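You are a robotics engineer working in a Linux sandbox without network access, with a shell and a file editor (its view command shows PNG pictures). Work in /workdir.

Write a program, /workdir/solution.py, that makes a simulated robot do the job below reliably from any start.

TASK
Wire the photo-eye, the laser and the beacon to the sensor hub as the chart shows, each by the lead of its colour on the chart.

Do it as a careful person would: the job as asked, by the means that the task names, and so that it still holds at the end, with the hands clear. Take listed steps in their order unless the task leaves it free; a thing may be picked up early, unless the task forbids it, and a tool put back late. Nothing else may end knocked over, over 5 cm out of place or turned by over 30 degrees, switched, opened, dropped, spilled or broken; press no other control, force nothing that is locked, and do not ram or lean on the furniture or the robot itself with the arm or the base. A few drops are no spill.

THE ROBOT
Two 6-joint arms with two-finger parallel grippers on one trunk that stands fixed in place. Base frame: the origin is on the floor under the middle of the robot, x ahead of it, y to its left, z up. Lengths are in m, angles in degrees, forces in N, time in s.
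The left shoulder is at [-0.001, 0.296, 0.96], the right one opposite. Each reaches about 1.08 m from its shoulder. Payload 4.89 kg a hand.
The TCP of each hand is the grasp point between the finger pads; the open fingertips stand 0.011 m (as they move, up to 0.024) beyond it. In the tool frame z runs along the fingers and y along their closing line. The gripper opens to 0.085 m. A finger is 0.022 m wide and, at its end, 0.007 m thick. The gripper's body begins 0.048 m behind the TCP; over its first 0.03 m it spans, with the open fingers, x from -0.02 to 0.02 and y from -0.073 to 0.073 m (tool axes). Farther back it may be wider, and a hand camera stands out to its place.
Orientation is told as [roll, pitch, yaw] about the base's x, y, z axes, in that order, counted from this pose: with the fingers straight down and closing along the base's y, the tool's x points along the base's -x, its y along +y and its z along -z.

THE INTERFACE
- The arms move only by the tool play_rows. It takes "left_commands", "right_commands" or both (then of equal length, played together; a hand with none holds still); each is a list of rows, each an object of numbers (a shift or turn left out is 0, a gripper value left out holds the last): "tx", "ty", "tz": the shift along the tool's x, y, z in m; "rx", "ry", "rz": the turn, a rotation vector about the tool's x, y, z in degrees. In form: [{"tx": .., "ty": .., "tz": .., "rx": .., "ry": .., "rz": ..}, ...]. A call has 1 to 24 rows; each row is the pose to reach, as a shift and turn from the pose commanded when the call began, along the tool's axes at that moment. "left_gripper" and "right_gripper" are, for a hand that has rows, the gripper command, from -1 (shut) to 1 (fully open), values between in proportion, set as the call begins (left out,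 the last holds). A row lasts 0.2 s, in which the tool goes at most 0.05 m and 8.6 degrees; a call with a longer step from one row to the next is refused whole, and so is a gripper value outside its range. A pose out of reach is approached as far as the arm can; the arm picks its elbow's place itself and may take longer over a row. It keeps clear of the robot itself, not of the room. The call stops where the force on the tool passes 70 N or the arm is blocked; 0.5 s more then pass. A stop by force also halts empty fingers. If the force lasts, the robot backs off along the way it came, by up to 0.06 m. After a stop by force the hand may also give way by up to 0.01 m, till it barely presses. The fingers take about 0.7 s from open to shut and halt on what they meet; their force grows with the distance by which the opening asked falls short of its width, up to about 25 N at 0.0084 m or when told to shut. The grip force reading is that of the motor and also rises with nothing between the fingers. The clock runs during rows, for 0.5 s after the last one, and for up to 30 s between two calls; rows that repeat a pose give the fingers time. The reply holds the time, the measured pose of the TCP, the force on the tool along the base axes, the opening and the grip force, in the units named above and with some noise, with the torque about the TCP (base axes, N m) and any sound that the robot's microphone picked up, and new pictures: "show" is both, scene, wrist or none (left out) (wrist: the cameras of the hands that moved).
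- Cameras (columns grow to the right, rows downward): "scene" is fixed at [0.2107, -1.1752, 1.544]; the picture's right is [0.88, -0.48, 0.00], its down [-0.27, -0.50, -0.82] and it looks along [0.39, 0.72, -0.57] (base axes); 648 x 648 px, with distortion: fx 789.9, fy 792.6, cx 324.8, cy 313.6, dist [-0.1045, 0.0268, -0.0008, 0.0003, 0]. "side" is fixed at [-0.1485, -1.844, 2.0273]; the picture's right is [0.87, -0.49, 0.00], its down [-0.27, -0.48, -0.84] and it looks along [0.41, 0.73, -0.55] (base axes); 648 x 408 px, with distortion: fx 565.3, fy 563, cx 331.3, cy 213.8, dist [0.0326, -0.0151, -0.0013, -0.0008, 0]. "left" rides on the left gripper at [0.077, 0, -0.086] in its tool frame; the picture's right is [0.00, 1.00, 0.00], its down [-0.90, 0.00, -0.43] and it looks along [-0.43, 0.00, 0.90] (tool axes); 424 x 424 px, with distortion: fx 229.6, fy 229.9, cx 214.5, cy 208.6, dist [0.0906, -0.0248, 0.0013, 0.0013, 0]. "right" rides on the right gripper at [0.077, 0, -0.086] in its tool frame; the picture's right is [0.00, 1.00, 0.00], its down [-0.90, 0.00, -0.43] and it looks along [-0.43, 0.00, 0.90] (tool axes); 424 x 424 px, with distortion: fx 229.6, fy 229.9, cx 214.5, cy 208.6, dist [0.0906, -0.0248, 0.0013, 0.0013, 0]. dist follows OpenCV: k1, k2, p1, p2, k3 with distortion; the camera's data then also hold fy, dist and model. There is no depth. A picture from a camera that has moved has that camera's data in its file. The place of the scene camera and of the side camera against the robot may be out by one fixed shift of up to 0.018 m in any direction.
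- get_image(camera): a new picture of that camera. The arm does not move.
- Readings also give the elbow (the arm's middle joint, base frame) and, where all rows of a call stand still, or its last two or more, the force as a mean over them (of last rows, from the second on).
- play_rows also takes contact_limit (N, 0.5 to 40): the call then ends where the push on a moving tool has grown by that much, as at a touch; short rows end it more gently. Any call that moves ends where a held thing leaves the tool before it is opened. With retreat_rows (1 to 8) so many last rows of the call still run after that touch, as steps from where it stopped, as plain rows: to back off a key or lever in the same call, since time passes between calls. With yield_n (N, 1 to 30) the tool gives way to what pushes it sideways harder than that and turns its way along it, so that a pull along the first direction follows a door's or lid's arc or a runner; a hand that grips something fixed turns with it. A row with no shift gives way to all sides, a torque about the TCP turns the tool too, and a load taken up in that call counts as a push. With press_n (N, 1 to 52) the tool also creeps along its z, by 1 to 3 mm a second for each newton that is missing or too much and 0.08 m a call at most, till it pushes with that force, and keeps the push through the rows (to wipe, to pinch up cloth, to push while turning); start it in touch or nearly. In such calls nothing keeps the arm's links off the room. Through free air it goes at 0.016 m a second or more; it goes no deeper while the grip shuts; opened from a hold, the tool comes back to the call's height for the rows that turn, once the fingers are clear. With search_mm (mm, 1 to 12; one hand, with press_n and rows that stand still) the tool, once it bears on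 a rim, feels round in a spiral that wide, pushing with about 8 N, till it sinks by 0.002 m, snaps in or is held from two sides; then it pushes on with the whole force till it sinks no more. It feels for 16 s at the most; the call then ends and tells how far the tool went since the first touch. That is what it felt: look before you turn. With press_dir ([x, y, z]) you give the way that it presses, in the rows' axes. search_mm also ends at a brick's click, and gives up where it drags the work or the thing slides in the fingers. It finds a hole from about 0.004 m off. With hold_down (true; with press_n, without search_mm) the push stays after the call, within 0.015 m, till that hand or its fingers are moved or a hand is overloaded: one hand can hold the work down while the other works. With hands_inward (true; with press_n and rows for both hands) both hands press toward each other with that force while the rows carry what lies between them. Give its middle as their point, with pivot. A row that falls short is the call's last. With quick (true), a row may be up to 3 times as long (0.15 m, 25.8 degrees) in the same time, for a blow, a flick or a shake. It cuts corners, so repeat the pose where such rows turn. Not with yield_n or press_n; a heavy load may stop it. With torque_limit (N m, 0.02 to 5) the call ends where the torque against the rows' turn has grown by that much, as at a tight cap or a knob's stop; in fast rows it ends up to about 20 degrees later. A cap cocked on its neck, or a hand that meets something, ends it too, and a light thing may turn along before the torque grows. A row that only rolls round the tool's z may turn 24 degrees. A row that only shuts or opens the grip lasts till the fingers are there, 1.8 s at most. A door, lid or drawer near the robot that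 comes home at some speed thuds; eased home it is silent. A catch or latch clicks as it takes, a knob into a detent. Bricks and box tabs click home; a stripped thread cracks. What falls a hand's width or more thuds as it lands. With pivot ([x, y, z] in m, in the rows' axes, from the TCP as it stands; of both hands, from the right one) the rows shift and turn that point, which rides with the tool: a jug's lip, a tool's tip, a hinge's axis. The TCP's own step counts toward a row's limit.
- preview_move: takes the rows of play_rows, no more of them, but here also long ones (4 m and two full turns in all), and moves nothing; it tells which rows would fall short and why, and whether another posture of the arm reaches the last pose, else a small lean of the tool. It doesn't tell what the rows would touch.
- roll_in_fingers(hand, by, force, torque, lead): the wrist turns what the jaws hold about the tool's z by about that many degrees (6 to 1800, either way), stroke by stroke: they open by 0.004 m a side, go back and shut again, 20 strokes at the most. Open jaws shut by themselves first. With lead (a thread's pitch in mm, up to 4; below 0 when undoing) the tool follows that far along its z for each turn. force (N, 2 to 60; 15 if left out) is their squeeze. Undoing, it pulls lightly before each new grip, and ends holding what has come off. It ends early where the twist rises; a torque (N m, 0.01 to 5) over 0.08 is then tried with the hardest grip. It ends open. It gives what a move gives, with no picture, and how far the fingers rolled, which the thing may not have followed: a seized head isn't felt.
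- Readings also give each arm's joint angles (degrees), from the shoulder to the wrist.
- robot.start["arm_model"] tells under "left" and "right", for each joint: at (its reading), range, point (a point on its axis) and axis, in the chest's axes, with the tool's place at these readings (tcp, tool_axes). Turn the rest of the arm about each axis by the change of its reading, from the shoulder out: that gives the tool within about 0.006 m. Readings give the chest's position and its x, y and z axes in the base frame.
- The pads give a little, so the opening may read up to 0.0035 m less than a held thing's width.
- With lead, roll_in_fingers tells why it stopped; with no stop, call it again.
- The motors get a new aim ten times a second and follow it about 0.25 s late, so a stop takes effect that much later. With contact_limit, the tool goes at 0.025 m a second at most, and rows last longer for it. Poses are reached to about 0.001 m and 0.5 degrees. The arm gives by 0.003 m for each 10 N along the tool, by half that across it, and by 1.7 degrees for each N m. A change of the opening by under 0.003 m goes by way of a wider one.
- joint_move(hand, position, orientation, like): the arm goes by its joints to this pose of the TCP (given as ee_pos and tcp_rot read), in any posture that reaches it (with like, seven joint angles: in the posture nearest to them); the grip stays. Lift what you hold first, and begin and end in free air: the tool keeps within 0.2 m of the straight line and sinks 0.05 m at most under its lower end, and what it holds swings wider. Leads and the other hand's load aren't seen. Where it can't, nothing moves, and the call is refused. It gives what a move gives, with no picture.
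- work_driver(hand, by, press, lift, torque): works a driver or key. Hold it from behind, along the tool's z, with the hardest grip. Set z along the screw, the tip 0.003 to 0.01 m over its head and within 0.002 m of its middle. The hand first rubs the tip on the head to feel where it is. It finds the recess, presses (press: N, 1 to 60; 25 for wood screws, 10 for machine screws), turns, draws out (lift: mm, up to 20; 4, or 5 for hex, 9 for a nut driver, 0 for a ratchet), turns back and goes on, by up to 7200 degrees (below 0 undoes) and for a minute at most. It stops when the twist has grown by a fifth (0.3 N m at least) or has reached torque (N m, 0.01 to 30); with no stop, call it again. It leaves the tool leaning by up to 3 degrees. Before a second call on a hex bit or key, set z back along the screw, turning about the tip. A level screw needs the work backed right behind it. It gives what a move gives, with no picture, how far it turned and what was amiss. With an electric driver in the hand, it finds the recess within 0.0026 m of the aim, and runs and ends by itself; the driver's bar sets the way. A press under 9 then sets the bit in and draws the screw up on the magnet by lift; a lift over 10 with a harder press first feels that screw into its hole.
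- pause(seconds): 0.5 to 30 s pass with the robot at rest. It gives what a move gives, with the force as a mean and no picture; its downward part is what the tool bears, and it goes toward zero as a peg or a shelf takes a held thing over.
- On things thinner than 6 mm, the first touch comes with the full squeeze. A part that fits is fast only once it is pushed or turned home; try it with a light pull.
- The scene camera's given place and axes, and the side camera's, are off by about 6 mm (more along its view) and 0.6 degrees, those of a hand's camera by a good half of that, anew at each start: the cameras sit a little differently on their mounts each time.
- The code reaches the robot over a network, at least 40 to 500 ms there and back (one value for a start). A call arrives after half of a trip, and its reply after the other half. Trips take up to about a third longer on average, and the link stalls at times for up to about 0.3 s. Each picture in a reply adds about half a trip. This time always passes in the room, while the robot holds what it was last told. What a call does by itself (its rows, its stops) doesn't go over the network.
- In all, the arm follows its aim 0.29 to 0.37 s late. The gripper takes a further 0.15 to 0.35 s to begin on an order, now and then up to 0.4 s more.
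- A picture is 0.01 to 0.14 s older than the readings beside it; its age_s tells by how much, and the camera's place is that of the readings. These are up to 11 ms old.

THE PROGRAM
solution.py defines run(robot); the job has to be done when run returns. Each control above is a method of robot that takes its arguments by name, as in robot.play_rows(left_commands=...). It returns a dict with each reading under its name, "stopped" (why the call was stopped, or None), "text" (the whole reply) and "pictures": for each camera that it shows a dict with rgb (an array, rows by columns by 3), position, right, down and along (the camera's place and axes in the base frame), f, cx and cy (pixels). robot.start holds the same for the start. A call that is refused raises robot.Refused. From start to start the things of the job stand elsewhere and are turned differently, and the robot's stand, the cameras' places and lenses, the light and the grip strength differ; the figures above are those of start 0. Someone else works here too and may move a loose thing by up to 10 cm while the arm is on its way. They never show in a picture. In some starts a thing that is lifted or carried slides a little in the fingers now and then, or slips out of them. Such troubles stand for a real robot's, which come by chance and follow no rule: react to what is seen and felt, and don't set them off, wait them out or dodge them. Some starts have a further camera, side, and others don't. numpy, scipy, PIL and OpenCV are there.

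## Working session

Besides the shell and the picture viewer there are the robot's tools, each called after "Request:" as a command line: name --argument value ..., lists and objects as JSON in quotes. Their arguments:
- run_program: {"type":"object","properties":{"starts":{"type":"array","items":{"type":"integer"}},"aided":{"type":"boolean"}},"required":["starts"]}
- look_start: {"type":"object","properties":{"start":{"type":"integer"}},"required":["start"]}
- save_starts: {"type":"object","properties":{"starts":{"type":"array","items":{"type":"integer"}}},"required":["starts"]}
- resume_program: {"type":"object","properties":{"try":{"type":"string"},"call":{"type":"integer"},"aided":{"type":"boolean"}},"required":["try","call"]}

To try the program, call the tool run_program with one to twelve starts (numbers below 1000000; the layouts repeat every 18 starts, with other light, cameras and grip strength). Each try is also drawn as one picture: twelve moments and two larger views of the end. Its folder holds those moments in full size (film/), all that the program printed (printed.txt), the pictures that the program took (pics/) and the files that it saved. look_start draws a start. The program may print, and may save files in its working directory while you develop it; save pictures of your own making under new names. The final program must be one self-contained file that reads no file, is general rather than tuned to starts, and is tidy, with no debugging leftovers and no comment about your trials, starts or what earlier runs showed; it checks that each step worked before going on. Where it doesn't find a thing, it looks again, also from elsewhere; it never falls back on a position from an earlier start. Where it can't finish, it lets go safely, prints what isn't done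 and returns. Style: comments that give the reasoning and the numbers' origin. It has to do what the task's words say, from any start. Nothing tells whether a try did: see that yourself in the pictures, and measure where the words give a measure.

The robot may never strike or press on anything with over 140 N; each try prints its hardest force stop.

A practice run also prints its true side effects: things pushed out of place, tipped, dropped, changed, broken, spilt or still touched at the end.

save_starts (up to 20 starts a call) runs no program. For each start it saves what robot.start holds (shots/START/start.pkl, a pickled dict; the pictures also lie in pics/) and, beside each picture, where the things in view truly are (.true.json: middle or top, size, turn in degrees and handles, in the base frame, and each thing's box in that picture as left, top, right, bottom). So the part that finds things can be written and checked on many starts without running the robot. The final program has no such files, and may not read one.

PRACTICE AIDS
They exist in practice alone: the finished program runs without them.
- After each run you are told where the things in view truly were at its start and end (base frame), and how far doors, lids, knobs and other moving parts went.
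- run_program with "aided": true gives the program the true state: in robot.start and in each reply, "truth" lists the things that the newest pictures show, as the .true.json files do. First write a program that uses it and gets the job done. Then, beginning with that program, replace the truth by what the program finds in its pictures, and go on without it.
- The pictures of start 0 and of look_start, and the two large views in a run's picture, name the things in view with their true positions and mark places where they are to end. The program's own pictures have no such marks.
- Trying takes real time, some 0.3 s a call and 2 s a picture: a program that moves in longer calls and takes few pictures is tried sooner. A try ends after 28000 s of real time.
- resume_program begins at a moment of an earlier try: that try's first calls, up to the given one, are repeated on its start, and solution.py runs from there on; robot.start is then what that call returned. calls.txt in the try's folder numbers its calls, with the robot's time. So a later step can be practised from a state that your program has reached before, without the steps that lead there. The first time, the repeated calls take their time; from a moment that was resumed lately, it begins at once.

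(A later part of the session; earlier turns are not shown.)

```bash
cd /workdir && cat src/p2_coarse.py
```

```text
# ---------------------------------------------------------------- colours

# log(red / green) and log(blue / green) of each paint, less those of the bare bench in the same
# picture. Telling colours against the bench takes out the cast of the light and of the camera.
PAINTS = {"yellow": (0.04, -0.93), "green": (-0.85, -0.27), "orange": (0.54, -0.31),
          "red": (0.92, -0.02), "blue": (-0.43, 0.65), "amber": (0.48, -1.0)}
LEADS = ("yellow", "green", "orange")


def log_colour(rgb):
    # The 4 grey levels keep the grain of dark pixels from counting as colour.
    r, g, b = np.moveaxis(np.log(np.asarray(rgb, np.float32) + 4), -1, 0)
    return np.stack([r - g, b - g, g], -1)


def bench_colour(view):
    """The median colour of the nearest part of the picture, which the bench fills."""
    return np.median(log_colour(view.rgb[20:190, 120:304]).reshape(-1, 3), 0)


def paint_share(rgb, bench, paint):
    """For each pixel, the share of it (0 to 1) that this paint covers."""
    colour = log_colour(rgb) - bench
    ratio = (colour[..., 0] + 1j * colour[..., 1]) / complex(*PAINTS[paint])
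    # The paints' hues lie 36 degrees or more apart; the black fingers are under a quarter as
    # bright as the bench.
    in_hue = np.clip((26 - abs(np.angle(ratio, deg=True))) / 10, 0, 1)
    lit = np.clip((colour[..., 2] + np.maximum(colour[..., 0], 0) + 1.4) / 0.3, 0, 1)
    return (np.clip(ratio.real, 0, 1) * in_hue * lit).astype(np.float32)


# ---------------------------------------------------------------- the rail and its sockets
# From here on the work frame has x = 0 on the devices' faces with the bench at x < 0, y to the
# left from the middle of the row of devices, and z = 0 on the bench.

DEVICES = {"photo-eye": "blue", "laser": "red", "beacon": "amber"}
SOCKET_HEIGHT = 0.046   # this and the sizes below are measured in straightened close-ups
SOCKET_RING = (0.0057, 0.0088)
SOCKET_HOLE = 0.0032


def spot_devices(views):
    """Rough places of the three devices: coloured patches that stand in one level row."""
    places = np.array([view.place for view in views])
    found = {}
    for name, paint in DEVICES.items():
        rays = []
        for view in views:
            mask = paint_share(cv2.GaussianBlur(view.rgb, (0, 0), 1), bench_colour(view), paint) > 0.5
            # A patch's hull takes in the lettering; a lead, 7 pixels thick at most, is too thin.
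            hulls = [cv2.convexHull(cv2.findNonZero(np.uint8(blob))) for blob in blobs(mask, 100)]
            sums = [cv2.moments(hull) for hull in hulls if min(cv2.minAreaRect(hull)[1]) > 11]
            rays.append([view.rays(np.array([m["m10"], m["m01"]]) / m["m00"])[0] for m in sums])
        hits = [meet(places, np.array(pair)) for pair in itertools.product(*rays)]
        found[name] = [point for point, miss in hits if miss < 0.012 and 0.45 < point[0] < 1.1]
    best, least = None, 0.07
    for row in itertools.product(*found.values()):
        # The beacon's dome is 0.055 m above the middle of what shows of a box.
        points = np.array(row) - [0 * Z, 0 * Z, 0.055 * Z]
        centred = points - points.mean(0)
        along = np.linalg.svd(centred[:, :2])[2][0]
        gaps = np.diff(np.sort(centred[:, :2] @ along))
        crooked = np.ptp(centred[:, :2] @ [-along[1], along[0]]) + np.ptp(centred[:, 2])
        if crooked < least and abs(along[1]) > 0.85 and gaps.min() > 0.05 and 0.3 < gaps.sum() < 0.7:
            best, least = dict(zip(found, points)), crooked
    return best


def frame_roughly(hand, devices):
    """Sets the work frame by the devices' rough places; gives each device's y in it."""
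    points = np.array(sorted(devices.values(), key=lambda point: point[1]))
    along, centre = unit(points[-1] - points[0]), (points[0] + points[-1]) / 2
    yaw = np.degrees(np.arctan2(-along[0], along[1]))
    # What shows of a box has its middle 0.025 m behind the face and 0.045 m over the bench.
    hand.move_frame(centre - turn(Z, yaw) @ [0.025, 0, 0.045], yaw)
    return {name: (point - centre) @ along for name, point in devices.items()}


def spot_rings(view):
    """Pixels of the sockets' middles: a light ring round a dark hole, on the straightened faces."""
    pitch, half = 0.0005, 22
    corner = np.array([0, 0.4, SOCKET_HEIGHT + 0.04])
    points = sheet(corner, -Y, -Z, 1600, 160, pitch)
    face = view.sample(view.rgb.min(2).astype(np.float32), points)
    radius = np.hypot(*np.mgrid[-half:half + 1, -half:half + 1]) * pitch
    ring = (radius > SOCKET_RING[0]) & (radius < SOCKET_RING[1])
    # On the black beacon only the ring stands out, on the grey hub mostly the hole.
    score = np.max([cv2.matchTemplate(face, cv2.GaussianBlur(
        np.float32(ring - darkness * (radius < SOCKET_HOLE)), (0, 0), 1.3), cv2.TM_CCOEFF_NORMED)
        for darkness in (0.1, 0.8, 3.5)], axis=0)
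    pixels = []
    for row, column in np.argwhere((score > 0.8) & (score == ndimage.maximum_filter(score, 31))):
        near = score[max(row - 1, 0):row + 2, max(column - 1, 0):column + 2]
        point = points[row + half, column + half]
        if near.shape == (3, 3) and np.linalg.norm(point - view.place) < 0.32:
            # The tops of parabolas through the peak give its place within a pixel.
            for axis, (a, b, c) in ((-Y, near[1]), (-Z, near[:, 1])):
                point = point + axis * pitch * (a - c) / (2 * min(a - 2 * b + c, -1e-6))
            pixels.append(view.project(point))
    return np.reshape(pixels, (-1, 2))


def fit_sockets(views):
    """Fits one level row of sockets, and the camera's mounting error, to the rings seen.

    Gives the row's [x, z, slant], each socket's y, and that error; None if it does not fit.
    The views differ in yaw and pitch, so that a wrong mounting cannot pass for a moved row.
    """
    seen = [(k, pixel) for k, view in enumerate(views) for pixel in spot_rings(view)]
    if len(seen) < 10:
        return None
    owner = np.array([k for k, _ in seen])
    pixels = np.array([pixel for _, pixel in seen])
    places = np.array([views[k].place for k in owner])
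    rays = np.array([views[k].rays(pixel)[0] for k, pixel in seen])

    def on_face(x, slant):
        normal = np.array([1, -slant, 0])
        return places + rays * ((x - places @ normal) / (rays @ normal))[:, None]

    def agreement(face):
        hits = on_face(*face)
        return np.exp(-((hits[:, None] - hits) ** 2).sum(-1) / 0.006 ** 2).sum()

    x, slant = max(itertools.product(np.arange(-0.036, 0.037, 0.002), np.arange(-0.1, 0.101, 0.01)),
                   key=agreement)
    hits = on_face(x, slant)
    level = np.flatnonzero(abs(hits[:, 2] - np.median(hits[:, 2])) < 0.008)
    order = level[np.argsort(hits[level, 1])]
    groups = np.split(order, np.flatnonzero(np.diff(hits[order, 1]) > 0.012) + 1)
    groups = [group for group in groups if len(group) > 1]
    if not groups:
        return None

    def misfit(values):
        (x, z, slant), error, ys = values[:3], values[3:9], values[9:]
        fixed = [view.remounted(error) for view in views]
        misses = [fixed[owner[k]].project(np.array([x + slant * y, y, z])) - pixels[k]
                  for y, group in zip(ys, groups) for k in group]
        # A ring is found to about 0.25 pixels; the mounting is stated to 3 mm and 0.3 degrees.
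        return np.r_[np.ravel(misses) / 0.25, error[:3] / 0.003, error[3:] / 0.006]

    start = np.r_[x, np.median(hits[:, 2]), slant, np.zeros(6), [hits[g, 1].mean() for g in groups]]
    fit = least_squares(misfit, start, loss="soft_l1", f_scale=2, x_scale=0.001)
    return (fit.x[:3], fit.x[9:], fit.x[3:9]) if np.median(abs(fit.fun)) < 2 else None


def letter_picture(ink):
    """A letter cut to its box and brought to one size and contrast, to be compared by a dot product."""
    rows, columns = np.nonzero(ink > 0.5)
    cut = np.pad(ink, 3)[rows.min() + 1:rows.max() + 6, columns.min() + 1:columns.max() + 6]
    cut = cv2.GaussianBlur(cv2.resize(np.float32(cut), (32, 32), interpolation=cv2.INTER_AREA), (0, 0), 1)
    return unit((cut - cut.mean()).ravel())


def hub_letter(views, y):
    """The letter printed 0.02 m above the hub's socket at y, in the view that faces it best."""
    centre = np.array([0, y, SOCKET_HEIGHT + 0.0205])
    view = max(views, key=lambda view: unit(centre - view.place)[0])
    face = view.sample(view.rgb[..., 1], sheet(centre + [0, 0.013, 0.0105], -Y, -Z, 78, 63, 1 / 3000))
    paper, ink = np.percentile(face, (25, 96))
    return letter_picture((face - paper) / max(ink - paper, 1))


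def find_sockets(hand):
    """Sets the work frame and the camera's mounting. Gives the devices' sockets by name, and the
    hub's as a list of (y, letter); a socket is told by its y."""
    base = hand.origin, hand.frame
    for x, y, down in ((0.42, -0.27, 28), (0.36, -0.27, 34), (0.36, -0.5, 28), (0.36, -0.05, 28),
                       (0.48, -0.27, 20), (0.40, -0.30, 24)):
        hand.origin, hand.frame = base
        devices = spot_devices([hand.look_from((x, y + side, 1.12), down) for side in (-0.08, 0.08)])
        if not devices:
            continue
        rough = frame_roughly(hand, devices)
        end = max(rough.values())
        views = [hand.look_from((x, along * end, z), down, yaw) for x, along, z, down, yaw in (
            (-0.19, 0.7, 0.14, 14, 0), (-0.16, 0.4, 0.20, 38, 30), (-0.19, 0.0, 0.14, 14, 0),
            (-0.14, -0.16, 0.21, 52, 0), (-0.16, 0.4, 0.20, 36, -35), (-0.16, -0.5, 0.20, 38, -30),
            (-0.19, -0.65, 0.14, 14, 0))]
        # The second pass sees the rings at their true size, on the face that the first one found.
        for _ in range(2):
            fit = fit_sockets(views)
            if fit is None:
                break
            (x, z, slant), ys, error = fit
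            origin, yaw = np.array([x, 0, z - SOCKET_HEIGHT]), -np.degrees(np.arctan(slant))
            hand.move_frame(origin, yaw)
            hand.camera_error = hand.camera_error + error
            views = [View(view.rgb, view.lens, view.dist, (view.place - origin) @ turn(Z, yaw),
                          view.axes @ turn(Z, yaw)).remounted(error) for view in views]
        else:
            own = {name: ys[np.argmin(abs(ys - y))] for name, y in rough.items()}
            hub = [(y, hub_letter(views, y)) for y in ys if y not in own.values()]
            if len(hub) > len(own) and all(abs(own[name] - rough[name]) < 0.035 for name in own):
                return own, hub
        hand.move(hand.place + [-0.08, 0, 0.15])
    raise GiveUp("the devices and their sockets were not found")


# ---------------------------------------------------------------- the chart

def chart_rows(view, bench, hub):
    """What this view shows of the chart: {device: (the lead's colour, the hub socket's y)}.

    A row is a label in the device's colour, a bar in the lead's colour and a grey label whose
    last letter is compared with the letters on the hub.
    """
    # The chart leans back by about 25 degrees; straightened, a pixel is about 0.6 mm of it.
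    down = turn(Y, 25) @ -Z
    page = view.sample(view.rgb, sheet(np.array([0.22, 0.36, 0.38]), -Y, down, 1200, 600, 0.0006))
    # White paper differs from the bench by these logs, as everything colourless does.
    paper = bench + [-0.14, 0.2, 0]
    rows = {}
    for colour in LEADS:
        mask = (paint_share(page, bench, colour) > 0.45).astype(np.uint8)
        for bar in blobs(cv2.morphologyEx(mask, cv2.MORPH_OPEN, np.ones((3, 25))), 900):
            ys, xs = np.nonzero(bar)
            length = np.ptp(xs)
            line = np.poly1d(np.polyfit(xs, ys, 1))
            if not 150 < length < 450 or np.std(ys - line(xs)) > 0.03 * length:
                continue

            def beside(first, last):
                """The strip along the bar's line between these parts of its length."""
                x, y = np.meshgrid(np.arange(first * length, last * length) + xs.min(),
                                   np.arange(-0.1 * length, 0.1 * length))
                return cv2.remap(page, np.float32(x), np.float32(y + line(x)), cv2.INTER_LINEAR)

            label = log_colour(beside(-0.4, -0.06)).reshape(-1, 3)
            label = np.median(label[label[:, 2] <= np.median(label[:, 2])], 0) - paper
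            device = "laser" if label[0] > 0.5 else "photo-eye" if label[1] > 0.27 else "beacon"
            text = beside(1.03, 1.57)[..., 1].astype(float)
            dark, light = np.percentile(text, (3, 70))
            ink = (light - text) / max(light - dark, 1)
            inked = np.flatnonzero((ink > 0.5).sum(0) > 1)
            # The words are parted by the widest gap; the letter is about as wide as the strip's half.
            gaps = np.diff(inked)
            if len(gaps) == 0 or inked[-1] > text.shape[1] - 3:
                continue
            first = inked[np.argmax(gaps) + 1]
            if not 0.3 < (inked[-1] - first) / text.shape[0] < 0.8:
                continue
            letter = letter_picture(ink[:, max(first - 2, 0):inked[-1] + 3])
            likeness = sorted(((letter @ picture, y) for y, picture in hub), reverse=True)
            if likeness[0][0] > 0.7 and likeness[0][0] > likeness[1][0] + 0.08:
                rows[device] = colour, likeness[0][1]
    return rows


def read_chart(hand, hub):
    """The wiring that the chart asks for: {device: (the lead's colour, the hub socket's y)}."""
    bench = bench_colour(hand.look_from((-0.2, 0, 0.3), 60))
    rows = {}
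    for x, y, z in ((-0.17, 0, 0.31), (-0.15, -0.06, 0.27), (-0.2, 0.1, 0.31), (-0.2, -0.12, 0.31),
                    (-0.26, 0, 0.34)):
        rows.update(chart_rows(hand.look_from((x, y, z), 2), bench, hub))
        if all(len(set(column)) == len(DEVICES) for column in list(zip(*rows.values())) or [()]):
            return {device: rows[device] for device in DEVICES}
    raise GiveUp("the chart could not be read")
```

```bash
cd /workdir && cat src/p3_leads.py
```

```text
# ---------------------------------------------------------------- the leads
# A plug is told by the middle of its coloured body, where the fingers take it. Along its axis
# from there lie the boot's end, the body, the metal collar's front and the pin's tip.

BOOT_END, BODY_HALF, COLLAR_END, PIN_END = -0.021, 0.0115, 0.0225, 0.0315
PLUG_RADIUS, BOOT_RADIUS, CABLE_RADIUS = 0.0075, 0.004, 0.0026
HOME_X = -0.0215        # of a plug that is pushed home; its collar sinks 1 mm into the ring
LEAD_LENGTH = 0.465     # of its coloured part, from collar to collar
LEAST_MATCH = 0.6       # a plug's outline and its paint have 0.7 to 0.9 in common

# The map of the bench: cells of 2 mm, in layers of 3 mm up to above the devices' tops.
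CELL = 0.002
MAP = sheet(np.array([-0.36, -0.86, 0]), Y, X, 630, 181, CELL)
LAYERS = np.arange(0.003, 0.1, 0.003)


def direction(yaw, rise=0.0):
    return turn(Z, yaw) @ turn(Y, -rise) @ X


class Plug:
    """A plug's place, the yaw and rise of its pin in degrees, and how well pictures bear it out."""

    def __init__(self, place, yaw, rise=0.0, match=0.0):
        self.place, self.yaw, self.rise, self.match = place, (yaw + 180) % 360 - 180, rise, match
        self.axis = direction(yaw, rise)

    def balls(self):
        """Rows of [x, y, z, radius] that fill the plug."""
        return np.array([np.r_[self.place + along * self.axis, radius] for along, radius in (
            (-0.016, BOOT_RADIUS), (-0.007, PLUG_RADIUS), (0, PLUG_RADIUS), (0.008, PLUG_RADIUS),
            (0.016, PLUG_RADIUS), (0.028, CABLE_RADIUS))])


def paint_seen(eye, rays, place, axis):
    """For each ray from the eye, how much of it (0 to 1) ends on a plug's coloured part."""
    offset = eye - place
    across, offset_across = rays - np.outer(rays @ axis, axis), offset - (offset @ axis) * axis
    steep = np.maximum((across ** 2).sum(1), 1e-4)
    reach = -(across @ offset_across) / steep
    miss = np.linalg.norm(offset_across + reach[:, None] * across, axis=1)
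    # Edges are soft over about two pixels, as the lens makes them.
    soft = 0.0025 * np.linalg.norm(offset)

    def inside(margin):
        return 0.5 + 0.5 * np.tanh(margin / (2 * soft))

    def rod(radius, rear, front):
        """A round rod that is hidden from its front end on, where a thicker part begins."""
        depth = np.sqrt(np.maximum(radius ** 2 - miss ** 2, 1e-8) / steep)
        enter, leave = (offset @ axis + (reach + side * depth) * (rays @ axis) for side in (-1, 1))
        return (inside(radius - miss) * inside((np.maximum(enter, leave) - rear) * np.sqrt(steep))
                * inside((front - enter) * np.sqrt(steep)))

    return np.max([rod(PLUG_RADIUS, -BODY_HALF, BODY_HALF), rod(BOOT_RADIUS, BOOT_END, 0),
                   rod(CABLE_RADIUS, BOOT_END - 0.02, 0)], axis=0)


def plug_misfit(views, shares, guess):
    """A function of a plug's place and axis: its painted outline less the paint near the guess."""
    patches = []
    for view, share in zip(views, shares):
        rear, front = view.project(guess.place + np.outer([BOOT_END, BODY_HALF], guess.axis))
        width = int(2 * view.lens[0, 0] * 0.015 / np.linalg.norm(guess.place - view.place))
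        near = cv2.line(np.zeros(share.shape, np.uint8), np.int32(rear), np.int32(front), 1, width)
        rows, columns = np.nonzero(near & np.isfinite(share))
        if len(rows) > 0.7 * width ** 2 + 0.7 * width * np.linalg.norm(front - rear):
            # Gloss and shade leave as little as 0.75 of the paint's share on a plug.
            patches.append((view.place, view.rays(np.c_[columns, rows]),
                            np.minimum(share[rows, columns] / 0.75, 1)))
    return lambda place, axis: [(paint_seen(eye, rays, place, axis), seen) for eye, rays, seen in patches]


def overlap(pairs):
    """How well outlines and paint agree: their common part over their union."""
    return (sum(np.minimum(*pair).sum() for pair in pairs)
            / max(sum(np.maximum(*pair).sum() for pair in pairs), 1))


def fit_plug(views, shares, guess):
    """The plug near the guess whose outline best matches the paint in the views."""
    # The plug is level and as high as was guessed, as far as the views leave that open; one view
    # leaves it open altogether.
    firmness = 1 if len(views) > 1 else 100
    for _ in range(2):
        compare = plug_misfit(views, shares, guess)

        def misfit(values):
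            place, (yaw, rise) = values[:3] / 1000, values[3:]
            pairs = compare(place, direction(yaw, rise))
            strayed = firmness * np.array([rise / 15, (place[2] - guess.place[2]) / 0.005])
            return np.concatenate([model - seen for model, seen in pairs] + [strayed])

        values = least_squares(misfit, np.r_[guess.place * 1000, guess.yaw, guess.rise],
                               x_scale=[1, 1, 1, 4, 4], xtol=1e-4, max_nfev=25).x
        place, (yaw, rise) = values[:3] / 1000, values[3:]
        guess = Plug(place, yaw, rise, overlap(compare(place, direction(yaw, rise))))
    return guess


class Lead:
    """A lead's middle line and the plug at each of its ends (None if not seen)."""

    def __init__(self, line, plugs):
        self.line, self.plugs = line, plugs
        self.arc = arc_lengths(line)
        self.whole = all(plugs) and abs(self.arc[-1] - LEAD_LENGTH) < 0.05

    def from_end(self, end):
        """The same lead, beginning at this end (0 or 1)."""
        return Lead(self.line[::-1], self.plugs[::-1]) if end else self

    def balls(self):
        return np.vstack([np.c_[self.line, np.full(len(self.line), CABLE_RADIUS)]]
                         + [plug.balls() for plug in self.plugs if plug])


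def paint_volumes(views, shares):
    """For each lead, and each layer and cell of the map, how well all views show its paint there."""
    volume = np.zeros((len(LAYERS), *MAP.shape[:2], len(LEADS)), np.float32)
    stacks = [np.stack(per_view, -1) for per_view in zip(*shares.values())]
    back = np.float32([view.place[0] for view in views])[:, None, None]
    for k, height in enumerate(LAYERS):
        seen = np.array([view.sample(stack, MAP + height * Z, np.nan)
                         for view, stack in zip(views, stacks)])
        sees = np.isfinite(seen[..., 0])
        # A geometric mean over a floor: one view without the paint weakens a cell, as it may
        # be hidden there, and does not rule it out.
        mean = np.exp(np.nansum(np.log(seen + 0.06), 0) / np.maximum(sees.sum(0), 1)[..., None]) - 0.06
        # Only views from nearer and farther tell the height of a cable that runs along the rail.
        baseline = np.where(sees, back, -9).max(0) - np.where(sees, back, 9).min(0)
        volume[k] = mean * (baseline >= (0 if height < PLUG_RADIUS else 0.1))[..., None]
    return dict(zip(LEADS, np.moveaxis(volume, -1, 0)))


def longest_streak(points, score):
    """The longest line that the points and their scores bear out, bridging gaps at crossings."""
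    first, second = cKDTree(points).query_pairs(0.05, output_type="ndarray").T
    step = np.linalg.norm(points[first] - points[second], axis=1)
    # A metre costs about 3 along a clear cable and 40 across a gap, and is worth 15.
    cost = 1 / (0.025 + score ** 2)
    cost = step * (cost[first] + cost[second]) / 2 + 35 * np.maximum(step - 2 * CELL, 0)
    graph = coo_matrix((cost, (first, second)), (len(points),) * 2)
    best, most = [], 0
    for end in np.unique(connected_components(graph, False)[1], return_index=True)[1]:
        # From any point of a patch the farthest is one end, and from that the other.
        for _ in range(2):
            start = end
            spent, before = dijkstra(graph, False, start, return_predecessors=True)
            length = np.zeros(len(points))
            for k in np.argsort(spent)[1:np.isfinite(spent).sum()]:
                length[k] = length[before[k]] + np.linalg.norm(points[k, :2] - points[before[k], :2])
            gain = 15 * length - spent
            end = np.argmax(gain)
        if gain[end] > most:
            best, most = [end], gain[end]
            while best[-1] != start:
                best.append(before[best[-1]])
    return points[best]


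def arc_lengths(line):
    return np.r_[0, np.cumsum(np.linalg.norm(np.diff(line, axis=0), axis=1))]


def points_along(line, arcs):
    return np.stack([np.interp(arcs, arc_lengths(line), column) for column in line.T], -1)


def heading(vector):
    return np.degrees(np.arctan2(vector[..., 1], vector[..., 0]))


def trace_lead(views, shares, volume):
    """The lead whose paint the volume holds, or None if too little of it shows."""
    # Smoothing makes a cable's middle the best; of two heights that fit alike the lower is right.
    score = ndimage.gaussian_filter(volume, 0.7, mode="nearest") * np.float32(1 - 2 * LAYERS)[:, None, None]
    ridge = (score > 0.2) & ((score == ndimage.maximum_filter(score, (5, 3, 1)))
                             | (score == ndimage.maximum_filter(score, (5, 1, 3))))
    layers, rows, columns = np.nonzero(ridge)
    if len(layers) < 30:
        return None
    line = longest_streak(MAP[rows, columns] + np.outer(LAYERS[layers], Z), score[ridge])
    if len(line) < 30:
        return None
    line = ndimage.gaussian_filter1d(line, 2, 0, mode="nearest")
    line[:, 2] = ndimage.median_filter(line[:, 2], 15, mode="mirror")
    line = points_along(line, np.arange(0, arc_lengths(line)[-1], CELL))
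    plugs = []
    for part in (line, line[::-1]):
        # The line ends at the collar: 6 cells on is the body's middle, 18 cells on the cable.
        place = np.r_[part[6, :2], max(part[6, 2], PLUG_RADIUS)]
        plug = fit_plug(views, shares, Plug(place, heading(part[5] - part[18])))
        plugs.append(plug if plug.match > LEAST_MATCH else None)
    return Lead(line, plugs)


def open_hand_shares(view, colour):
    """A lead's paint in a picture taken with the hand open; not a number where fingers may be."""
    share = paint_share(view.rgb, bench_colour(view), colour)
    share[CLEAR_ROWS:] = np.nan
    return share


class Survey:
    """What a set of pictures shows of the leads."""

    def __init__(self, views):
        self.views = views
        self.shares = {colour: [open_hand_shares(view, colour) for view in views] for colour in LEADS}
        volumes = paint_volumes(views, self.shares)
        self.leads = {colour: trace_lead(views, self.shares[colour], volumes[colour]) for colour in LEADS}

    def plug_in(self, colour, y):
        """The plug of this colour whose pin is in the socket at y, or None."""
        home = Plug(np.array([HOME_X, y, SOCKET_HEIGHT]), 0)
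        if overlap(plug_misfit(self.views, self.shares[colour], home)(home.place, X)) < 0.2:
            return None
        plug = fit_plug(self.views, self.shares[colour], home)
        off = abs(plug.place - home.place)
        in_line = off[0] < PIN_END - COLLAR_END and off[1:].max() < 0.005 and plug.axis[0] > 0.95
        return plug if in_line and plug.match > LEAST_MATCH else None

    def balls(self, but):
        """All leads but the one of this colour."""
        return np.vstack([np.zeros((0, 4))] + [lead.balls() for colour, lead in self.leads.items()
                                               if lead and colour != but])
```

```bash
cd /workdir && cat src/p4_plan.py
```

```text
# ---------------------------------------------------------------- room for the gripper

# The upright gripper as boxes that reach upward without end, measured in pictures of it: height
# over the fingertips, half length, half width, and the part of the opening that adds to the width.
GRIPPER = ((0.000, 0.011, 0.008, 0.5), (0.012, 0.011, 0.011, 0.5), (0.024, 0.012, 0.014, 0.5),
           (0.042, 0.014, 0.032, 0.5), (0.056, 0.020, 0.050, 0.5), (0.090, 0.100, 0.030, 0),
           (0.100, 0.043, 0.043, 0))
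PLUG_OPENING, CABLE_OPENING = 0.027, 0.016      # 5 to 6 mm of air on each side
HALF_WIDTHS = {"photo-eye": 0.025, "laser": 0.033, "beacon": 0.034}
DEVICE_TOP, PLATE_TOP = 0.081, 0.008
FRONT_X = -0.09         # from here outward the gripper is clear of the devices at any yaw
FREE_BENCH = np.array([[-0.30, -0.80], [0.0, 0.32]])    # corners, 3 cm inside the bench's edges


def fixture_balls(own, hub):
    """Balls along the upper edges of the devices and of their plate; 3 mm allow for errors."""
    def rim(right, left, front, top):
        corners = np.array([[0.06, right, top], [front, right, top], [front, left, top], [0.06, left, top]])
        return points_along(corners, np.arange(0, arc_lengths(corners)[-1], 0.005))

    row = [y for y, _ in hub]
    rims = [rim(y - HALF_WIDTHS[name], y + HALF_WIDTHS[name], 0, DEVICE_TOP) for name, y in own.items()]
    rims += [rim(min(row) - 0.028, max(row) + 0.028, 0, DEVICE_TOP),
             rim(own["beacon"] - 0.019, own["beacon"] + 0.019, 0.013, 0.125),
             rim(min(own.values()) - 0.055, max(own.values()) + 0.05, -0.005, PLATE_TOP - 0.003)]
    points = np.vstack(rims)
    return np.c_[points, np.full(len(points), 0.003)]


def clearance(tips, yaws, opening, balls):
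    """For each place of the fingertips and yaw, the room between the gripper and the balls."""
    offset = np.float32(balls[:, :3]) - np.float32(np.reshape(tips, (-1, 1, 3)))
    cos, sin = (np.float32(part(np.radians(yaws))).reshape(-1, 1) for part in (np.cos, np.sin))
    along = abs(offset[..., 0] * cos + offset[..., 1] * sin)
    across = abs(offset[..., 1] * cos - offset[..., 0] * sin)
    squares = np.min([np.maximum(low - offset[..., 2], 0) ** 2 + np.maximum(along - length, 0) ** 2
                      + np.maximum(across - width - part * opening, 0) ** 2
                      for low, length, width, part in GRIPPER], axis=0)
    return np.min(np.sqrt(squares) - balls[:, 3], axis=1, initial=1)


def tips_for(place):
    """Where the fingertips go to take something at this place: 0.01 m under it, or to the bench."""
    return place - min(place[2], 0.01) * Z


def turns_well(yaw, side):
    """Whether a plug at this yaw reaches its socket (side: 1 the left one, -1 the right one) with
    no loop in its cable, and within the range of the wrist."""
    return abs(side * yaw - 45) < 90


def ready(lead, side, obstacles):
    """Whether the lead's first plug lies flat, well turned, and with room for the fingers."""
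    plug = lead.plugs[0]
    if not plug or plug.place[2] > 0.012 or abs(plug.rise) > 14 or not turns_well(plug.yaw, side):
        return False
    obstacles = np.vstack([obstacles, np.c_[lead.line, np.full(len(lead.line), CABLE_RADIUS)][lead.arc > 0.1]])
    return clearance(tips_for(plug.place), plug.yaw, PLUG_OPENING, obstacles)[0] > 0.002


Grasp = namedtuple("Grasp", "cost arc place yaw end_yaw opening")


def grasps(lead, side, anchored, fixtures, others, tried):
    """The ways to hold a lead so as to move its first plug, the best first.

    anchored tells that the other plug is in its socket; tried are the places of earlier grasps.
    Costs are in metres of cable between the fingers and that plug.
    """
    length = lead.arc[-1]
    spots = [(arc, plug.place, sign * plug.axis, PLUG_OPENING)
             for plug, arc, sign in zip(lead.plugs, (BODY_HALF, length - BODY_HALF), (1, -1))
             if plug and plug.place[2] < SOCKET_HEIGHT - 0.01]
    # On the cable the fingers keep off the boots, and 0.12 m off a plug that is in its socket.
    for arc in np.arange(0.05, length - (0.12 if anchored else 0.05), 0.006):
        ahead, place, behind = points_along(lead.line, arc + np.array([-0.012, 0, 0.012]))
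        spots.append((arc, place, unit(ahead - behind), CABLE_OPENING))
    found = []
    for arc, place, way, opening in spots:
        hard, soft, raised = (clearance(tips_for(place), heading(way), opening, balls)[0]
                              for balls in (fixtures, others, others[others[:, 2] > 0.005]))
        if hard < 0.001 or abs(way[2]) > 0.5:
            continue
        cost = arc + 4 * place[2] + 0.2 * sum(np.linalg.norm(place - other) < 0.03 for other in tried)
        if opening == PLUG_OPENING and soft < 0.002:
            # A plug's middle is higher than a flat cable, so fingers that land on one still hold.
            cost, soft = cost + 0.06, raised
        # The piece in the hand is to end along the rail, the plug to this side. Of the two ways
        # to hold it, one keeps the yaw within 90 degrees throughout.
        spin = (side * 90 - heading(way) + 180) % 360 - 180
        end_yaw = np.copysign(90, spin)
        cost += 20 * max(0.004 - hard, 0) + 100 * max(0.002 - soft, 0)
        found.append(Grasp(cost, arc, place, end_yaw - spin, end_yaw, opening))
    return sorted(found, key=lambda grasp: grasp.cost)


def trail(line, arc, route, spin):
    """Where the line's beginning goes when it is held at this arc and drawn along each route.

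    The 0.06 m next to the fingers move and turn with them; beyond that each link only follows
    the one before it. Gives the links' ends, from the hand outward.
    """
    count = max(round(arc / 0.02), 1)
    start = points_along(line, np.linspace(arc, 0, count + 1))[:, :2] @ [1, 1j]
    nodes = np.tile(start[:, None], route.shape[1])
    for place, turned in zip(route, spin):
        nodes[:4] = place + (start[:4, None] - start[0]) * np.exp(1j * np.radians(turned))
        for k in range(4, count + 1):
            nodes[k] = nodes[k - 1] + arc / count * np.exp(1j * np.angle(nodes[k] - nodes[k - 1]))
    return np.stack([nodes.real, nodes.imag, 0 * nodes.real], -1)


def free_spot(lead, grasp, side, anchored, fixtures, others):
    """Where to carry this grasp so that the lead's first plug lies free, and what that costs."""
    goals = (np.arange(-0.255, -0.1, 0.03)[:, None] + 1j * np.arange(-0.5, 0.28, 0.03)).ravel()
    start, via = complex(*grasp.place[:2]), complex(min(grasp.place[0], FRONT_X), grasp.place[1])
    parts = np.linspace(0, 1, 25)[1:]
    route = np.vstack([start + np.outer(parts[3::4], via - start + 0 * goals),
                       via + np.outer(parts, goals - via)])
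    spin, rest = np.r_[np.zeros(6), (grasp.end_yaw - grasp.yaw) * parts], lead.arc[-1] - grasp.arc
    nodes = trail(lead.line, grasp.arc, route, spin)
    axis = unit(nodes[-1] - nodes[-2])
    room = clearance(nodes[-1] - BODY_HALF * axis, heading(axis), PLUG_OPENING, np.vstack([fixtures, others]))
    # The farther the plug trails behind the hand, the more room its forecast needs.
    cost = 15 * np.maximum(0.03 + 0.1 * grasp.arc - room, 0) + ~turns_well(heading(axis), side)
    # A short way is best, and one that does not draw this lead across another.
    crosses = (abs(route[6:, :, None] - others[:, :2] @ [1, 1j]) < 0.01).any((0, 2))
    cost += 0.5 * abs(goals - via) + 0.1 * crosses
    if anchored:
        # The cable stays slack between the hand and the socket.
        cost[abs(goals - complex(*lead.line[-1, :2])) > 0.85 * rest - 0.02] = np.inf
    else:
        nodes = np.vstack([nodes, trail(lead.line[::-1], rest, route, spin)])
    outside = np.maximum(FREE_BENCH[0] - nodes[..., :2], nodes[..., :2] - FREE_BENCH[1])
    cost += 10 * outside.max((0, 2), initial=0)
    goal = goals[np.argmin(cost)]
    return np.array([goal.real, goal.imag]), cost.min()
```

```bash
cd /workdir && cat src/p5_work.py; cat dev/hook.py; cat build.sh
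```

```text
# ---------------------------------------------------------------- handling
# Heights are those of the TCP. The fingertips pass 0.11 m over the bench when empty, and 0.08 m
# over it with a lead: the wired ones stand about 0.05 m high.

TRAVEL, CARRY = 0.11 + FINGER_TIP, 0.08 + FINGER_TIP
BEFORE_SOCKET = -0.043      # a held plug's x with its pin 0.01 m off the face


def at_height(place, height):
    return np.r_[place[:2], height]


def surveys(hand):
    """Surveys from ever more viewpoints, by turns near the rail and far from it: first along the
    rail, then over the bench to its right, then from new places in between."""
    views = []
    for far_first, ys in ((0, (0.27, 0.12, -0.03, -0.18, -0.33)), (1, (-0.5, -0.66)),
                          (1, (0.3, 0.15, 0, -0.15, -0.3))):
        stops = [((-0.33, y, 0.34), 45) if (k + far_first) % 2 else ((-0.15, y, 0.34), 66)
                 for k, y in enumerate(ys)]
        if abs(hand.place[1] - ys[-1]) < abs(hand.place[1] - ys[0]):
            stops.reverse()
        views = views + [hand.look_from(*stop) for stop in stops]
        yield Survey(views)


def hover(hand, place, yaw, opening):
    """A picture from over a grasp; the camera then lies in the upright plane through the lead."""
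    if not hand.move(at_height(place, TRAVEL), axes=tool_axes(yaw), opening=opening, rest=2):
        raise GiveUp("the arm was stopped on its way to a lead: " + hand.reply["stopped"])
    return hand.look()


def let_go(hand, opening):
    hand.grip(opening)
    hand.move(at_height(hand.place, TRAVEL), step=0.02, rest=0)


def take(hand, place, yaw, opening):
    """Comes down on what lies at the place and shuts on it. If that fails it goes up again."""
    axes, tips = tool_axes(yaw), tips_for(place)
    hand.move(at_height(place, TRAVEL), axes=axes, rest=0)
    if hand.move(tips + (FINGER_TIP + 0.012) * Z, axes=axes, step=0.02, contact_limit=6):
        # The bench is felt for, as a cable is only 5 mm thick; then the fingers come off it again.
        hand.move(tips + (FINGER_TIP - 0.004) * Z, axes=axes, step=0.002, rest=0, contact_limit=5)
        if hand.place[2] - FINGER_TIP < place[2] - 0.001:
            hand.move(hand.place + 0.0007 * Z, opening=0, rest=4)
            # The pads give a little: a plug reads 0.0147 m, and a cable 0.0045 m.
            if abs(hand.opening - (0.0147 if opening == PLUG_OPENING else 0.0045)) < 0.003:
                return True
    print(f"The grasp failed, with the fingers {hand.opening:.4f} m open at {hand.place.round(3)}.")
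    let_go(hand, opening)
    return False


def set_down(hand, place, yaw, opening):
    """Lowers what the hand holds to the bench at this place and leaves it there."""
    hand.move(at_height(place, FINGER_TIP + 0.003), axes=tool_axes(yaw), step=0.01, contact_limit=5)
    let_go(hand, opening)


def shift(hand, colour, grasp, *stops):
    """Lifts the lead at the grasp, draws it away from the rail and by way of the stops, and lays
    it down at the last of them."""
    across, along = direction(grasp.yaw + 90), direction(grasp.yaw)
    view = hover(hand, grasp.place, grasp.yaw, grasp.opening)
    strip = sheet(grasp.place - 0.015 * across - 0.006 * along, across, along, 61, 25, 0.0005)
    profile = np.nan_to_num(view.sample(open_hand_shares(view, colour), strip)).mean(0)
    aside = 0.0005 * (np.flatnonzero(profile >= profile.max() / 2).mean() - 30)
    if profile.max() < 0.3 or abs(aside) > 0.004:
        print(f"The {colour} lead is not where it was seen.")
        return
    if not take(hand, grasp.place + aside * across, grasp.yaw, grasp.opening):
        return
    low = hand.place + 0.012 * Z
    way = [at_height(stop, CARRY) for stop in (np.minimum(low, [FRONT_X, 9, 9]), *stops)]
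    # The lead comes down along the last 0.05 m of its way, and so is laid out and not heaped.
    last = way[-1] - way[-2]
    way[-1] = way[-1] - last * min(0.05 / max(np.linalg.norm(last), 1e-6), 1)
    # A lead slides with about 1 N; 4 N tell that it is caught, well before a plug gives at 8.5 N.
    if hand.move(low, *way, axes=tool_axes(grasp.end_yaw), step=0.02, rest=0, contact_limit=4):
        set_down(hand, stops[-1], grasp.end_yaw, grasp.opening)
    else:
        print(f"Drawing the {colour} lead ended early: {hand.reply['stopped'][:90]}", hand.place.round(3))
        set_down(hand, hand.place, hand.yaw, grasp.opening)


def push_home(hand):
    """Pushes the held plug straight in, and tells whether it went home."""
    # The pin slides in with 9 N. The fingers' edges stay 3 mm off the face.
    hand.move(np.r_[-0.014, hand.place[1:]], axes=tool_axes(), step=0.0015, rest=0, contact_limit=16)
    print("   push", hand.place.round(4), hand.reply.get("heard"))
    return "snap" in str(hand.reply.get("heard")) or abs(hand.place[0] - HOME_X) < 0.002


def plug_in(hand, colour, plug, y):
    """Takes a plug that lies on the bench to the socket at y."""
    view = hover(hand, plug.place, plug.yaw, PLUG_OPENING)
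    lying = Plug(at_height(plug.place, PLUG_RADIUS), plug.yaw)
    seen = fit_plug([view], [open_hand_shares(view, colour)], lying)
    print("   hover", (seen.place - plug.place).round(4), round(seen.yaw - plug.yaw), round(seen.match, 2))
    if seen.match < LEAST_MATCH or np.linalg.norm(seen.place - lying.place) > 0.005 or seen.axis @ lying.axis < 0.97:
        print(f"The {colour} plug is not where it was seen.")
        return
    if not take(hand, seen.place, seen.yaw, PLUG_OPENING):
        return
    hand.look()
    # The plug was taken on the bench, so it rises to the socket just as far as the hand does.
    before = np.array([BEFORE_SOCKET, y, hand.place[2] + SOCKET_HEIGHT - PLUG_RADIUS])
    up = at_height(seen.place, CARRY)
    out, front = np.r_[min(up[0], FRONT_X), up[1:]], np.array([FRONT_X, y, CARRY])
    if (hand.move(up, out, front, axes=tool_axes(), step=0.025, rest=0)
            and hand.move(at_height(before, CARRY), axes=tool_axes(), step=0.025, rest=0)
            and hand.move(before, axes=tool_axes(), step=0.02, rest=2, contact_limit=6)):
        hand.settle(before, tool_axes())
        hand.look()
        if push_home(hand):
            let_go(hand, PLUG_OPENING)
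            return
        hand.move(before, step=0.005)
    print(f"The {colour} plug did not go in: {hand.reply['stopped']}", hand.opening)
    if hand.opening < 0.01:
        let_go(hand, PLUG_OPENING)
        return
    hand.move(at_height(hand.place, CARRY), front, rest=0)
    hand.move(out, axes=tool_axes(seen.yaw), step=0.025, rest=0)
    hand.move(up, step=0.025, rest=0)
    set_down(hand, seen.place, seen.yaw, PLUG_OPENING)


def press_again(hand, plug, y):
    """Takes a plug that has come a little way out of the socket at y, and pushes it home."""
    place = np.array([plug.place[0], y, SOCKET_HEIGHT + 0.007])
    hover(hand, place, 0, PLUG_OPENING)
    if take(hand, place, 0, PLUG_OPENING):
        push_home(hand)
        let_go(hand, PLUG_OPENING)


# ---------------------------------------------------------------- the job

# A lead that is left lying before the rail ends up under the wired ones, and snags them when it
# is drawn out. So the second and the third wait on the free strip of bench to the right, with
# their right plugs at these places; the third lies beyond the reach of the second's loose end.
LANES = (None, np.array([-0.25, -0.65]), np.array([-0.145, -0.76]))


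class Job:
    """Looks, does the one handling that is due, and looks again, until all plugs are seen home."""

    def __init__(self, hand):
        self.hand, self.undone = hand, list(DEVICES)
        self.wires, self.fixtures = [], None
        self.depths = {}            # by socket: its plug's x in the first survey after the push
        self.tried, self.laid_aside = [], Counter()

    def is_home(self, y, plug):
        """A survey has a plug's x to 2 mm, and a change of it to 0.4 mm."""
        if plug and plug.place[0] > HOME_X - 0.0035:
            return plug.place[0] > self.depths.setdefault(y, plug.place[0]) - 0.001
        return False

    def due(self, survey):
        """The wire whose lead is to be handled, and the end to be plugged in (0 left, 1 right;
        None to lay the lead aside). None if all plugs are home."""
        plugs = [[survey.plug_in(colour, y) for y in ys] for _, colour, ys in self.wires]
        home = [list(map(self.is_home, ys, pair)) for (_, _, ys), pair in zip(self.wires, plugs)]
        print(round(self.hand.reply["time"]), len(survey.views), *[f"{c[0]}:{l.arc[-1]:.3f}{'' if l.whole else '!'}" if l else "-" for c, l in survey.leads.items()],
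              *[f"{p.place[0] * 1000:.1f}" for pair in plugs for p in pair if p])
        self.undone = [device for (device, _, _), pair in zip(self.wires, home) if not all(pair)]
        if not self.undone:
            return None
        first = [all(pair) for pair in home].index(False)
        for later in range(first + 1, len(self.wires)):
            lead = survey.leads[self.wires[later][1]]
            # A lead's loose end comes to lie 0.1 m to the right of its right socket.
            in_the_way = lead and lead.line[:, 1].max() > self.wires[first][2][1] - 0.1
            if in_the_way and not any(plugs[later]) and self.laid_aside[later] < 6:
                return later, None
        return first, home[first].index(False)

    def clear(self, survey, colour, lead, side, anchored, lane=None):
        """Lays the lead's first plug free, or in the lane if the lead can be held near that plug.
        Tells whether there was any way to hold it."""
        others = survey.balls(but=colour)
        options = grasps(lead, side, anchored, self.fixtures, others, self.tried)[:12]
        if not options:
            return False
        grasp = options[0]
        if lane is not None and grasp.arc < 0.07:
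            stops = np.array([lane[0], grasp.place[1] - 0.08]), lane + [0, grasp.arc]
        else:
            spots = [free_spot(lead, option, side, anchored, self.fixtures, others) for option in options]
            best = np.argmin([option.cost + cost for option, (_, cost) in zip(options, spots)])
            grasp, stops = options[best], spots[best][:1]
        print(f"Moving the {colour} lead, held {grasp.arc:.2f} m from its plug.", grasp.place.round(3), round(grasp.yaw), round(grasp.cost, 2), stops[-1].round(3))
        self.tried.append(grasp.place)
        shift(self.hand, colour, grasp, *stops)
        return True

    def handle(self, survey, index, end):
        _, colour, ys = self.wires[index]
        lead = survey.leads[colour]
        if end is None:
            self.laid_aside[index] += 1
            self.clear(survey, colour, lead.from_end(np.argmin(lead.line[[0, -1], 1])), -1, False, LANES[index])
            return
        self.depths.pop(ys[end], None)
        loose, other = survey.plug_in(colour, ys[end]), survey.plug_in(colour, ys[1 - end])
        if loose:
            print(f"Pushing a {colour} plug home again.")
            press_again(self.hand, loose, ys[end])
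            return
        if not lead:
            raise GiveUp(f"the {colour} lead was not found")
        # The left plug goes to the left socket, so that the lead hangs in an open bow.
        side, ends = (1, -1)[end], lead.line[[0, -1]]
        lead = lead.from_end(np.argmax(np.linalg.norm(ends - other.place, axis=1) if other else ends[:, 1]))
        if ready(lead, side, np.vstack([self.fixtures, survey.balls(but=colour)])):
            print(f"Plugging the {colour} lead in at y = {ys[end]:.3f}.", lead.plugs[0].place.round(3), round(lead.plugs[0].yaw))
            plug_in(self.hand, colour, lead.plugs[0], ys[end])
        elif not self.clear(survey, colour, lead, side, bool(other)):
            raise GiveUp(f"the fingers have no room at the {colour} lead")

    def do(self):
        own, hub = find_sockets(self.hand)
        self.fixtures = fixture_balls(own, hub)
        self.wires = [(device, colour, sorted((own[device], y), reverse=True))
                      for device, (colour, y) in read_chart(self.hand, hub).items()]
        # The job takes about nine handlings when nothing goes wrong.
        for _ in range(18):
            for survey in surveys(self.hand):
                due = self.due(survey)
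                if due is None:
                    return
                lead = survey.leads[self.wires[due[0]][1]]
                if lead and lead.whole:
                    break
            self.handle(survey, *due)
        raise GiveUp("too many attempts failed")


def run(robot):
    job = Job(Hand(robot, "right"))
    try:
        # The right arm reaches everything; the left one waits before its own shoulder.
        Hand(robot, "left").move(np.array([0.42, 0.33, 1.08]), rest=0)
        job.do()
        print("All three devices are wired.")
    except (GiveUp, robot.Refused) as reason:
        print(f"Not wired: {', '.join(job.undone)}; {reason}.")


# ==== development recorder (not part of the final program)
import pickle as _pk, time as _tm
_run = run
class _Rec:
    def __init__(s, r): s._r = r; s.start = r.start; s.Refused = r.Refused; s.log = [('start', {}, r.start)]
    def __getattr__(s, n):
        f = getattr(s._r, n)
        def g(**k):
            o = f(**k); s.log.append((n, k, o)); return o
        return g
def run(robot):
    r = _Rec(robot)
    try: _run(r)
    finally: _pk.dump(r.log, open('log.pkl', 'wb'))
#!/bin/sh
cd /workdir
python - "$@" <<'PY'
import glob,sys
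t='\n\n\n'.join(open(f).read().strip('\n') for f in sorted(glob.glob('src/p*.py')))+'\n'
if 'final' not in sys.argv: t+=open('dev/hook.py').read()
open('solution.py','w').write(t); compile(t,'solution.py','exec')
PY
```

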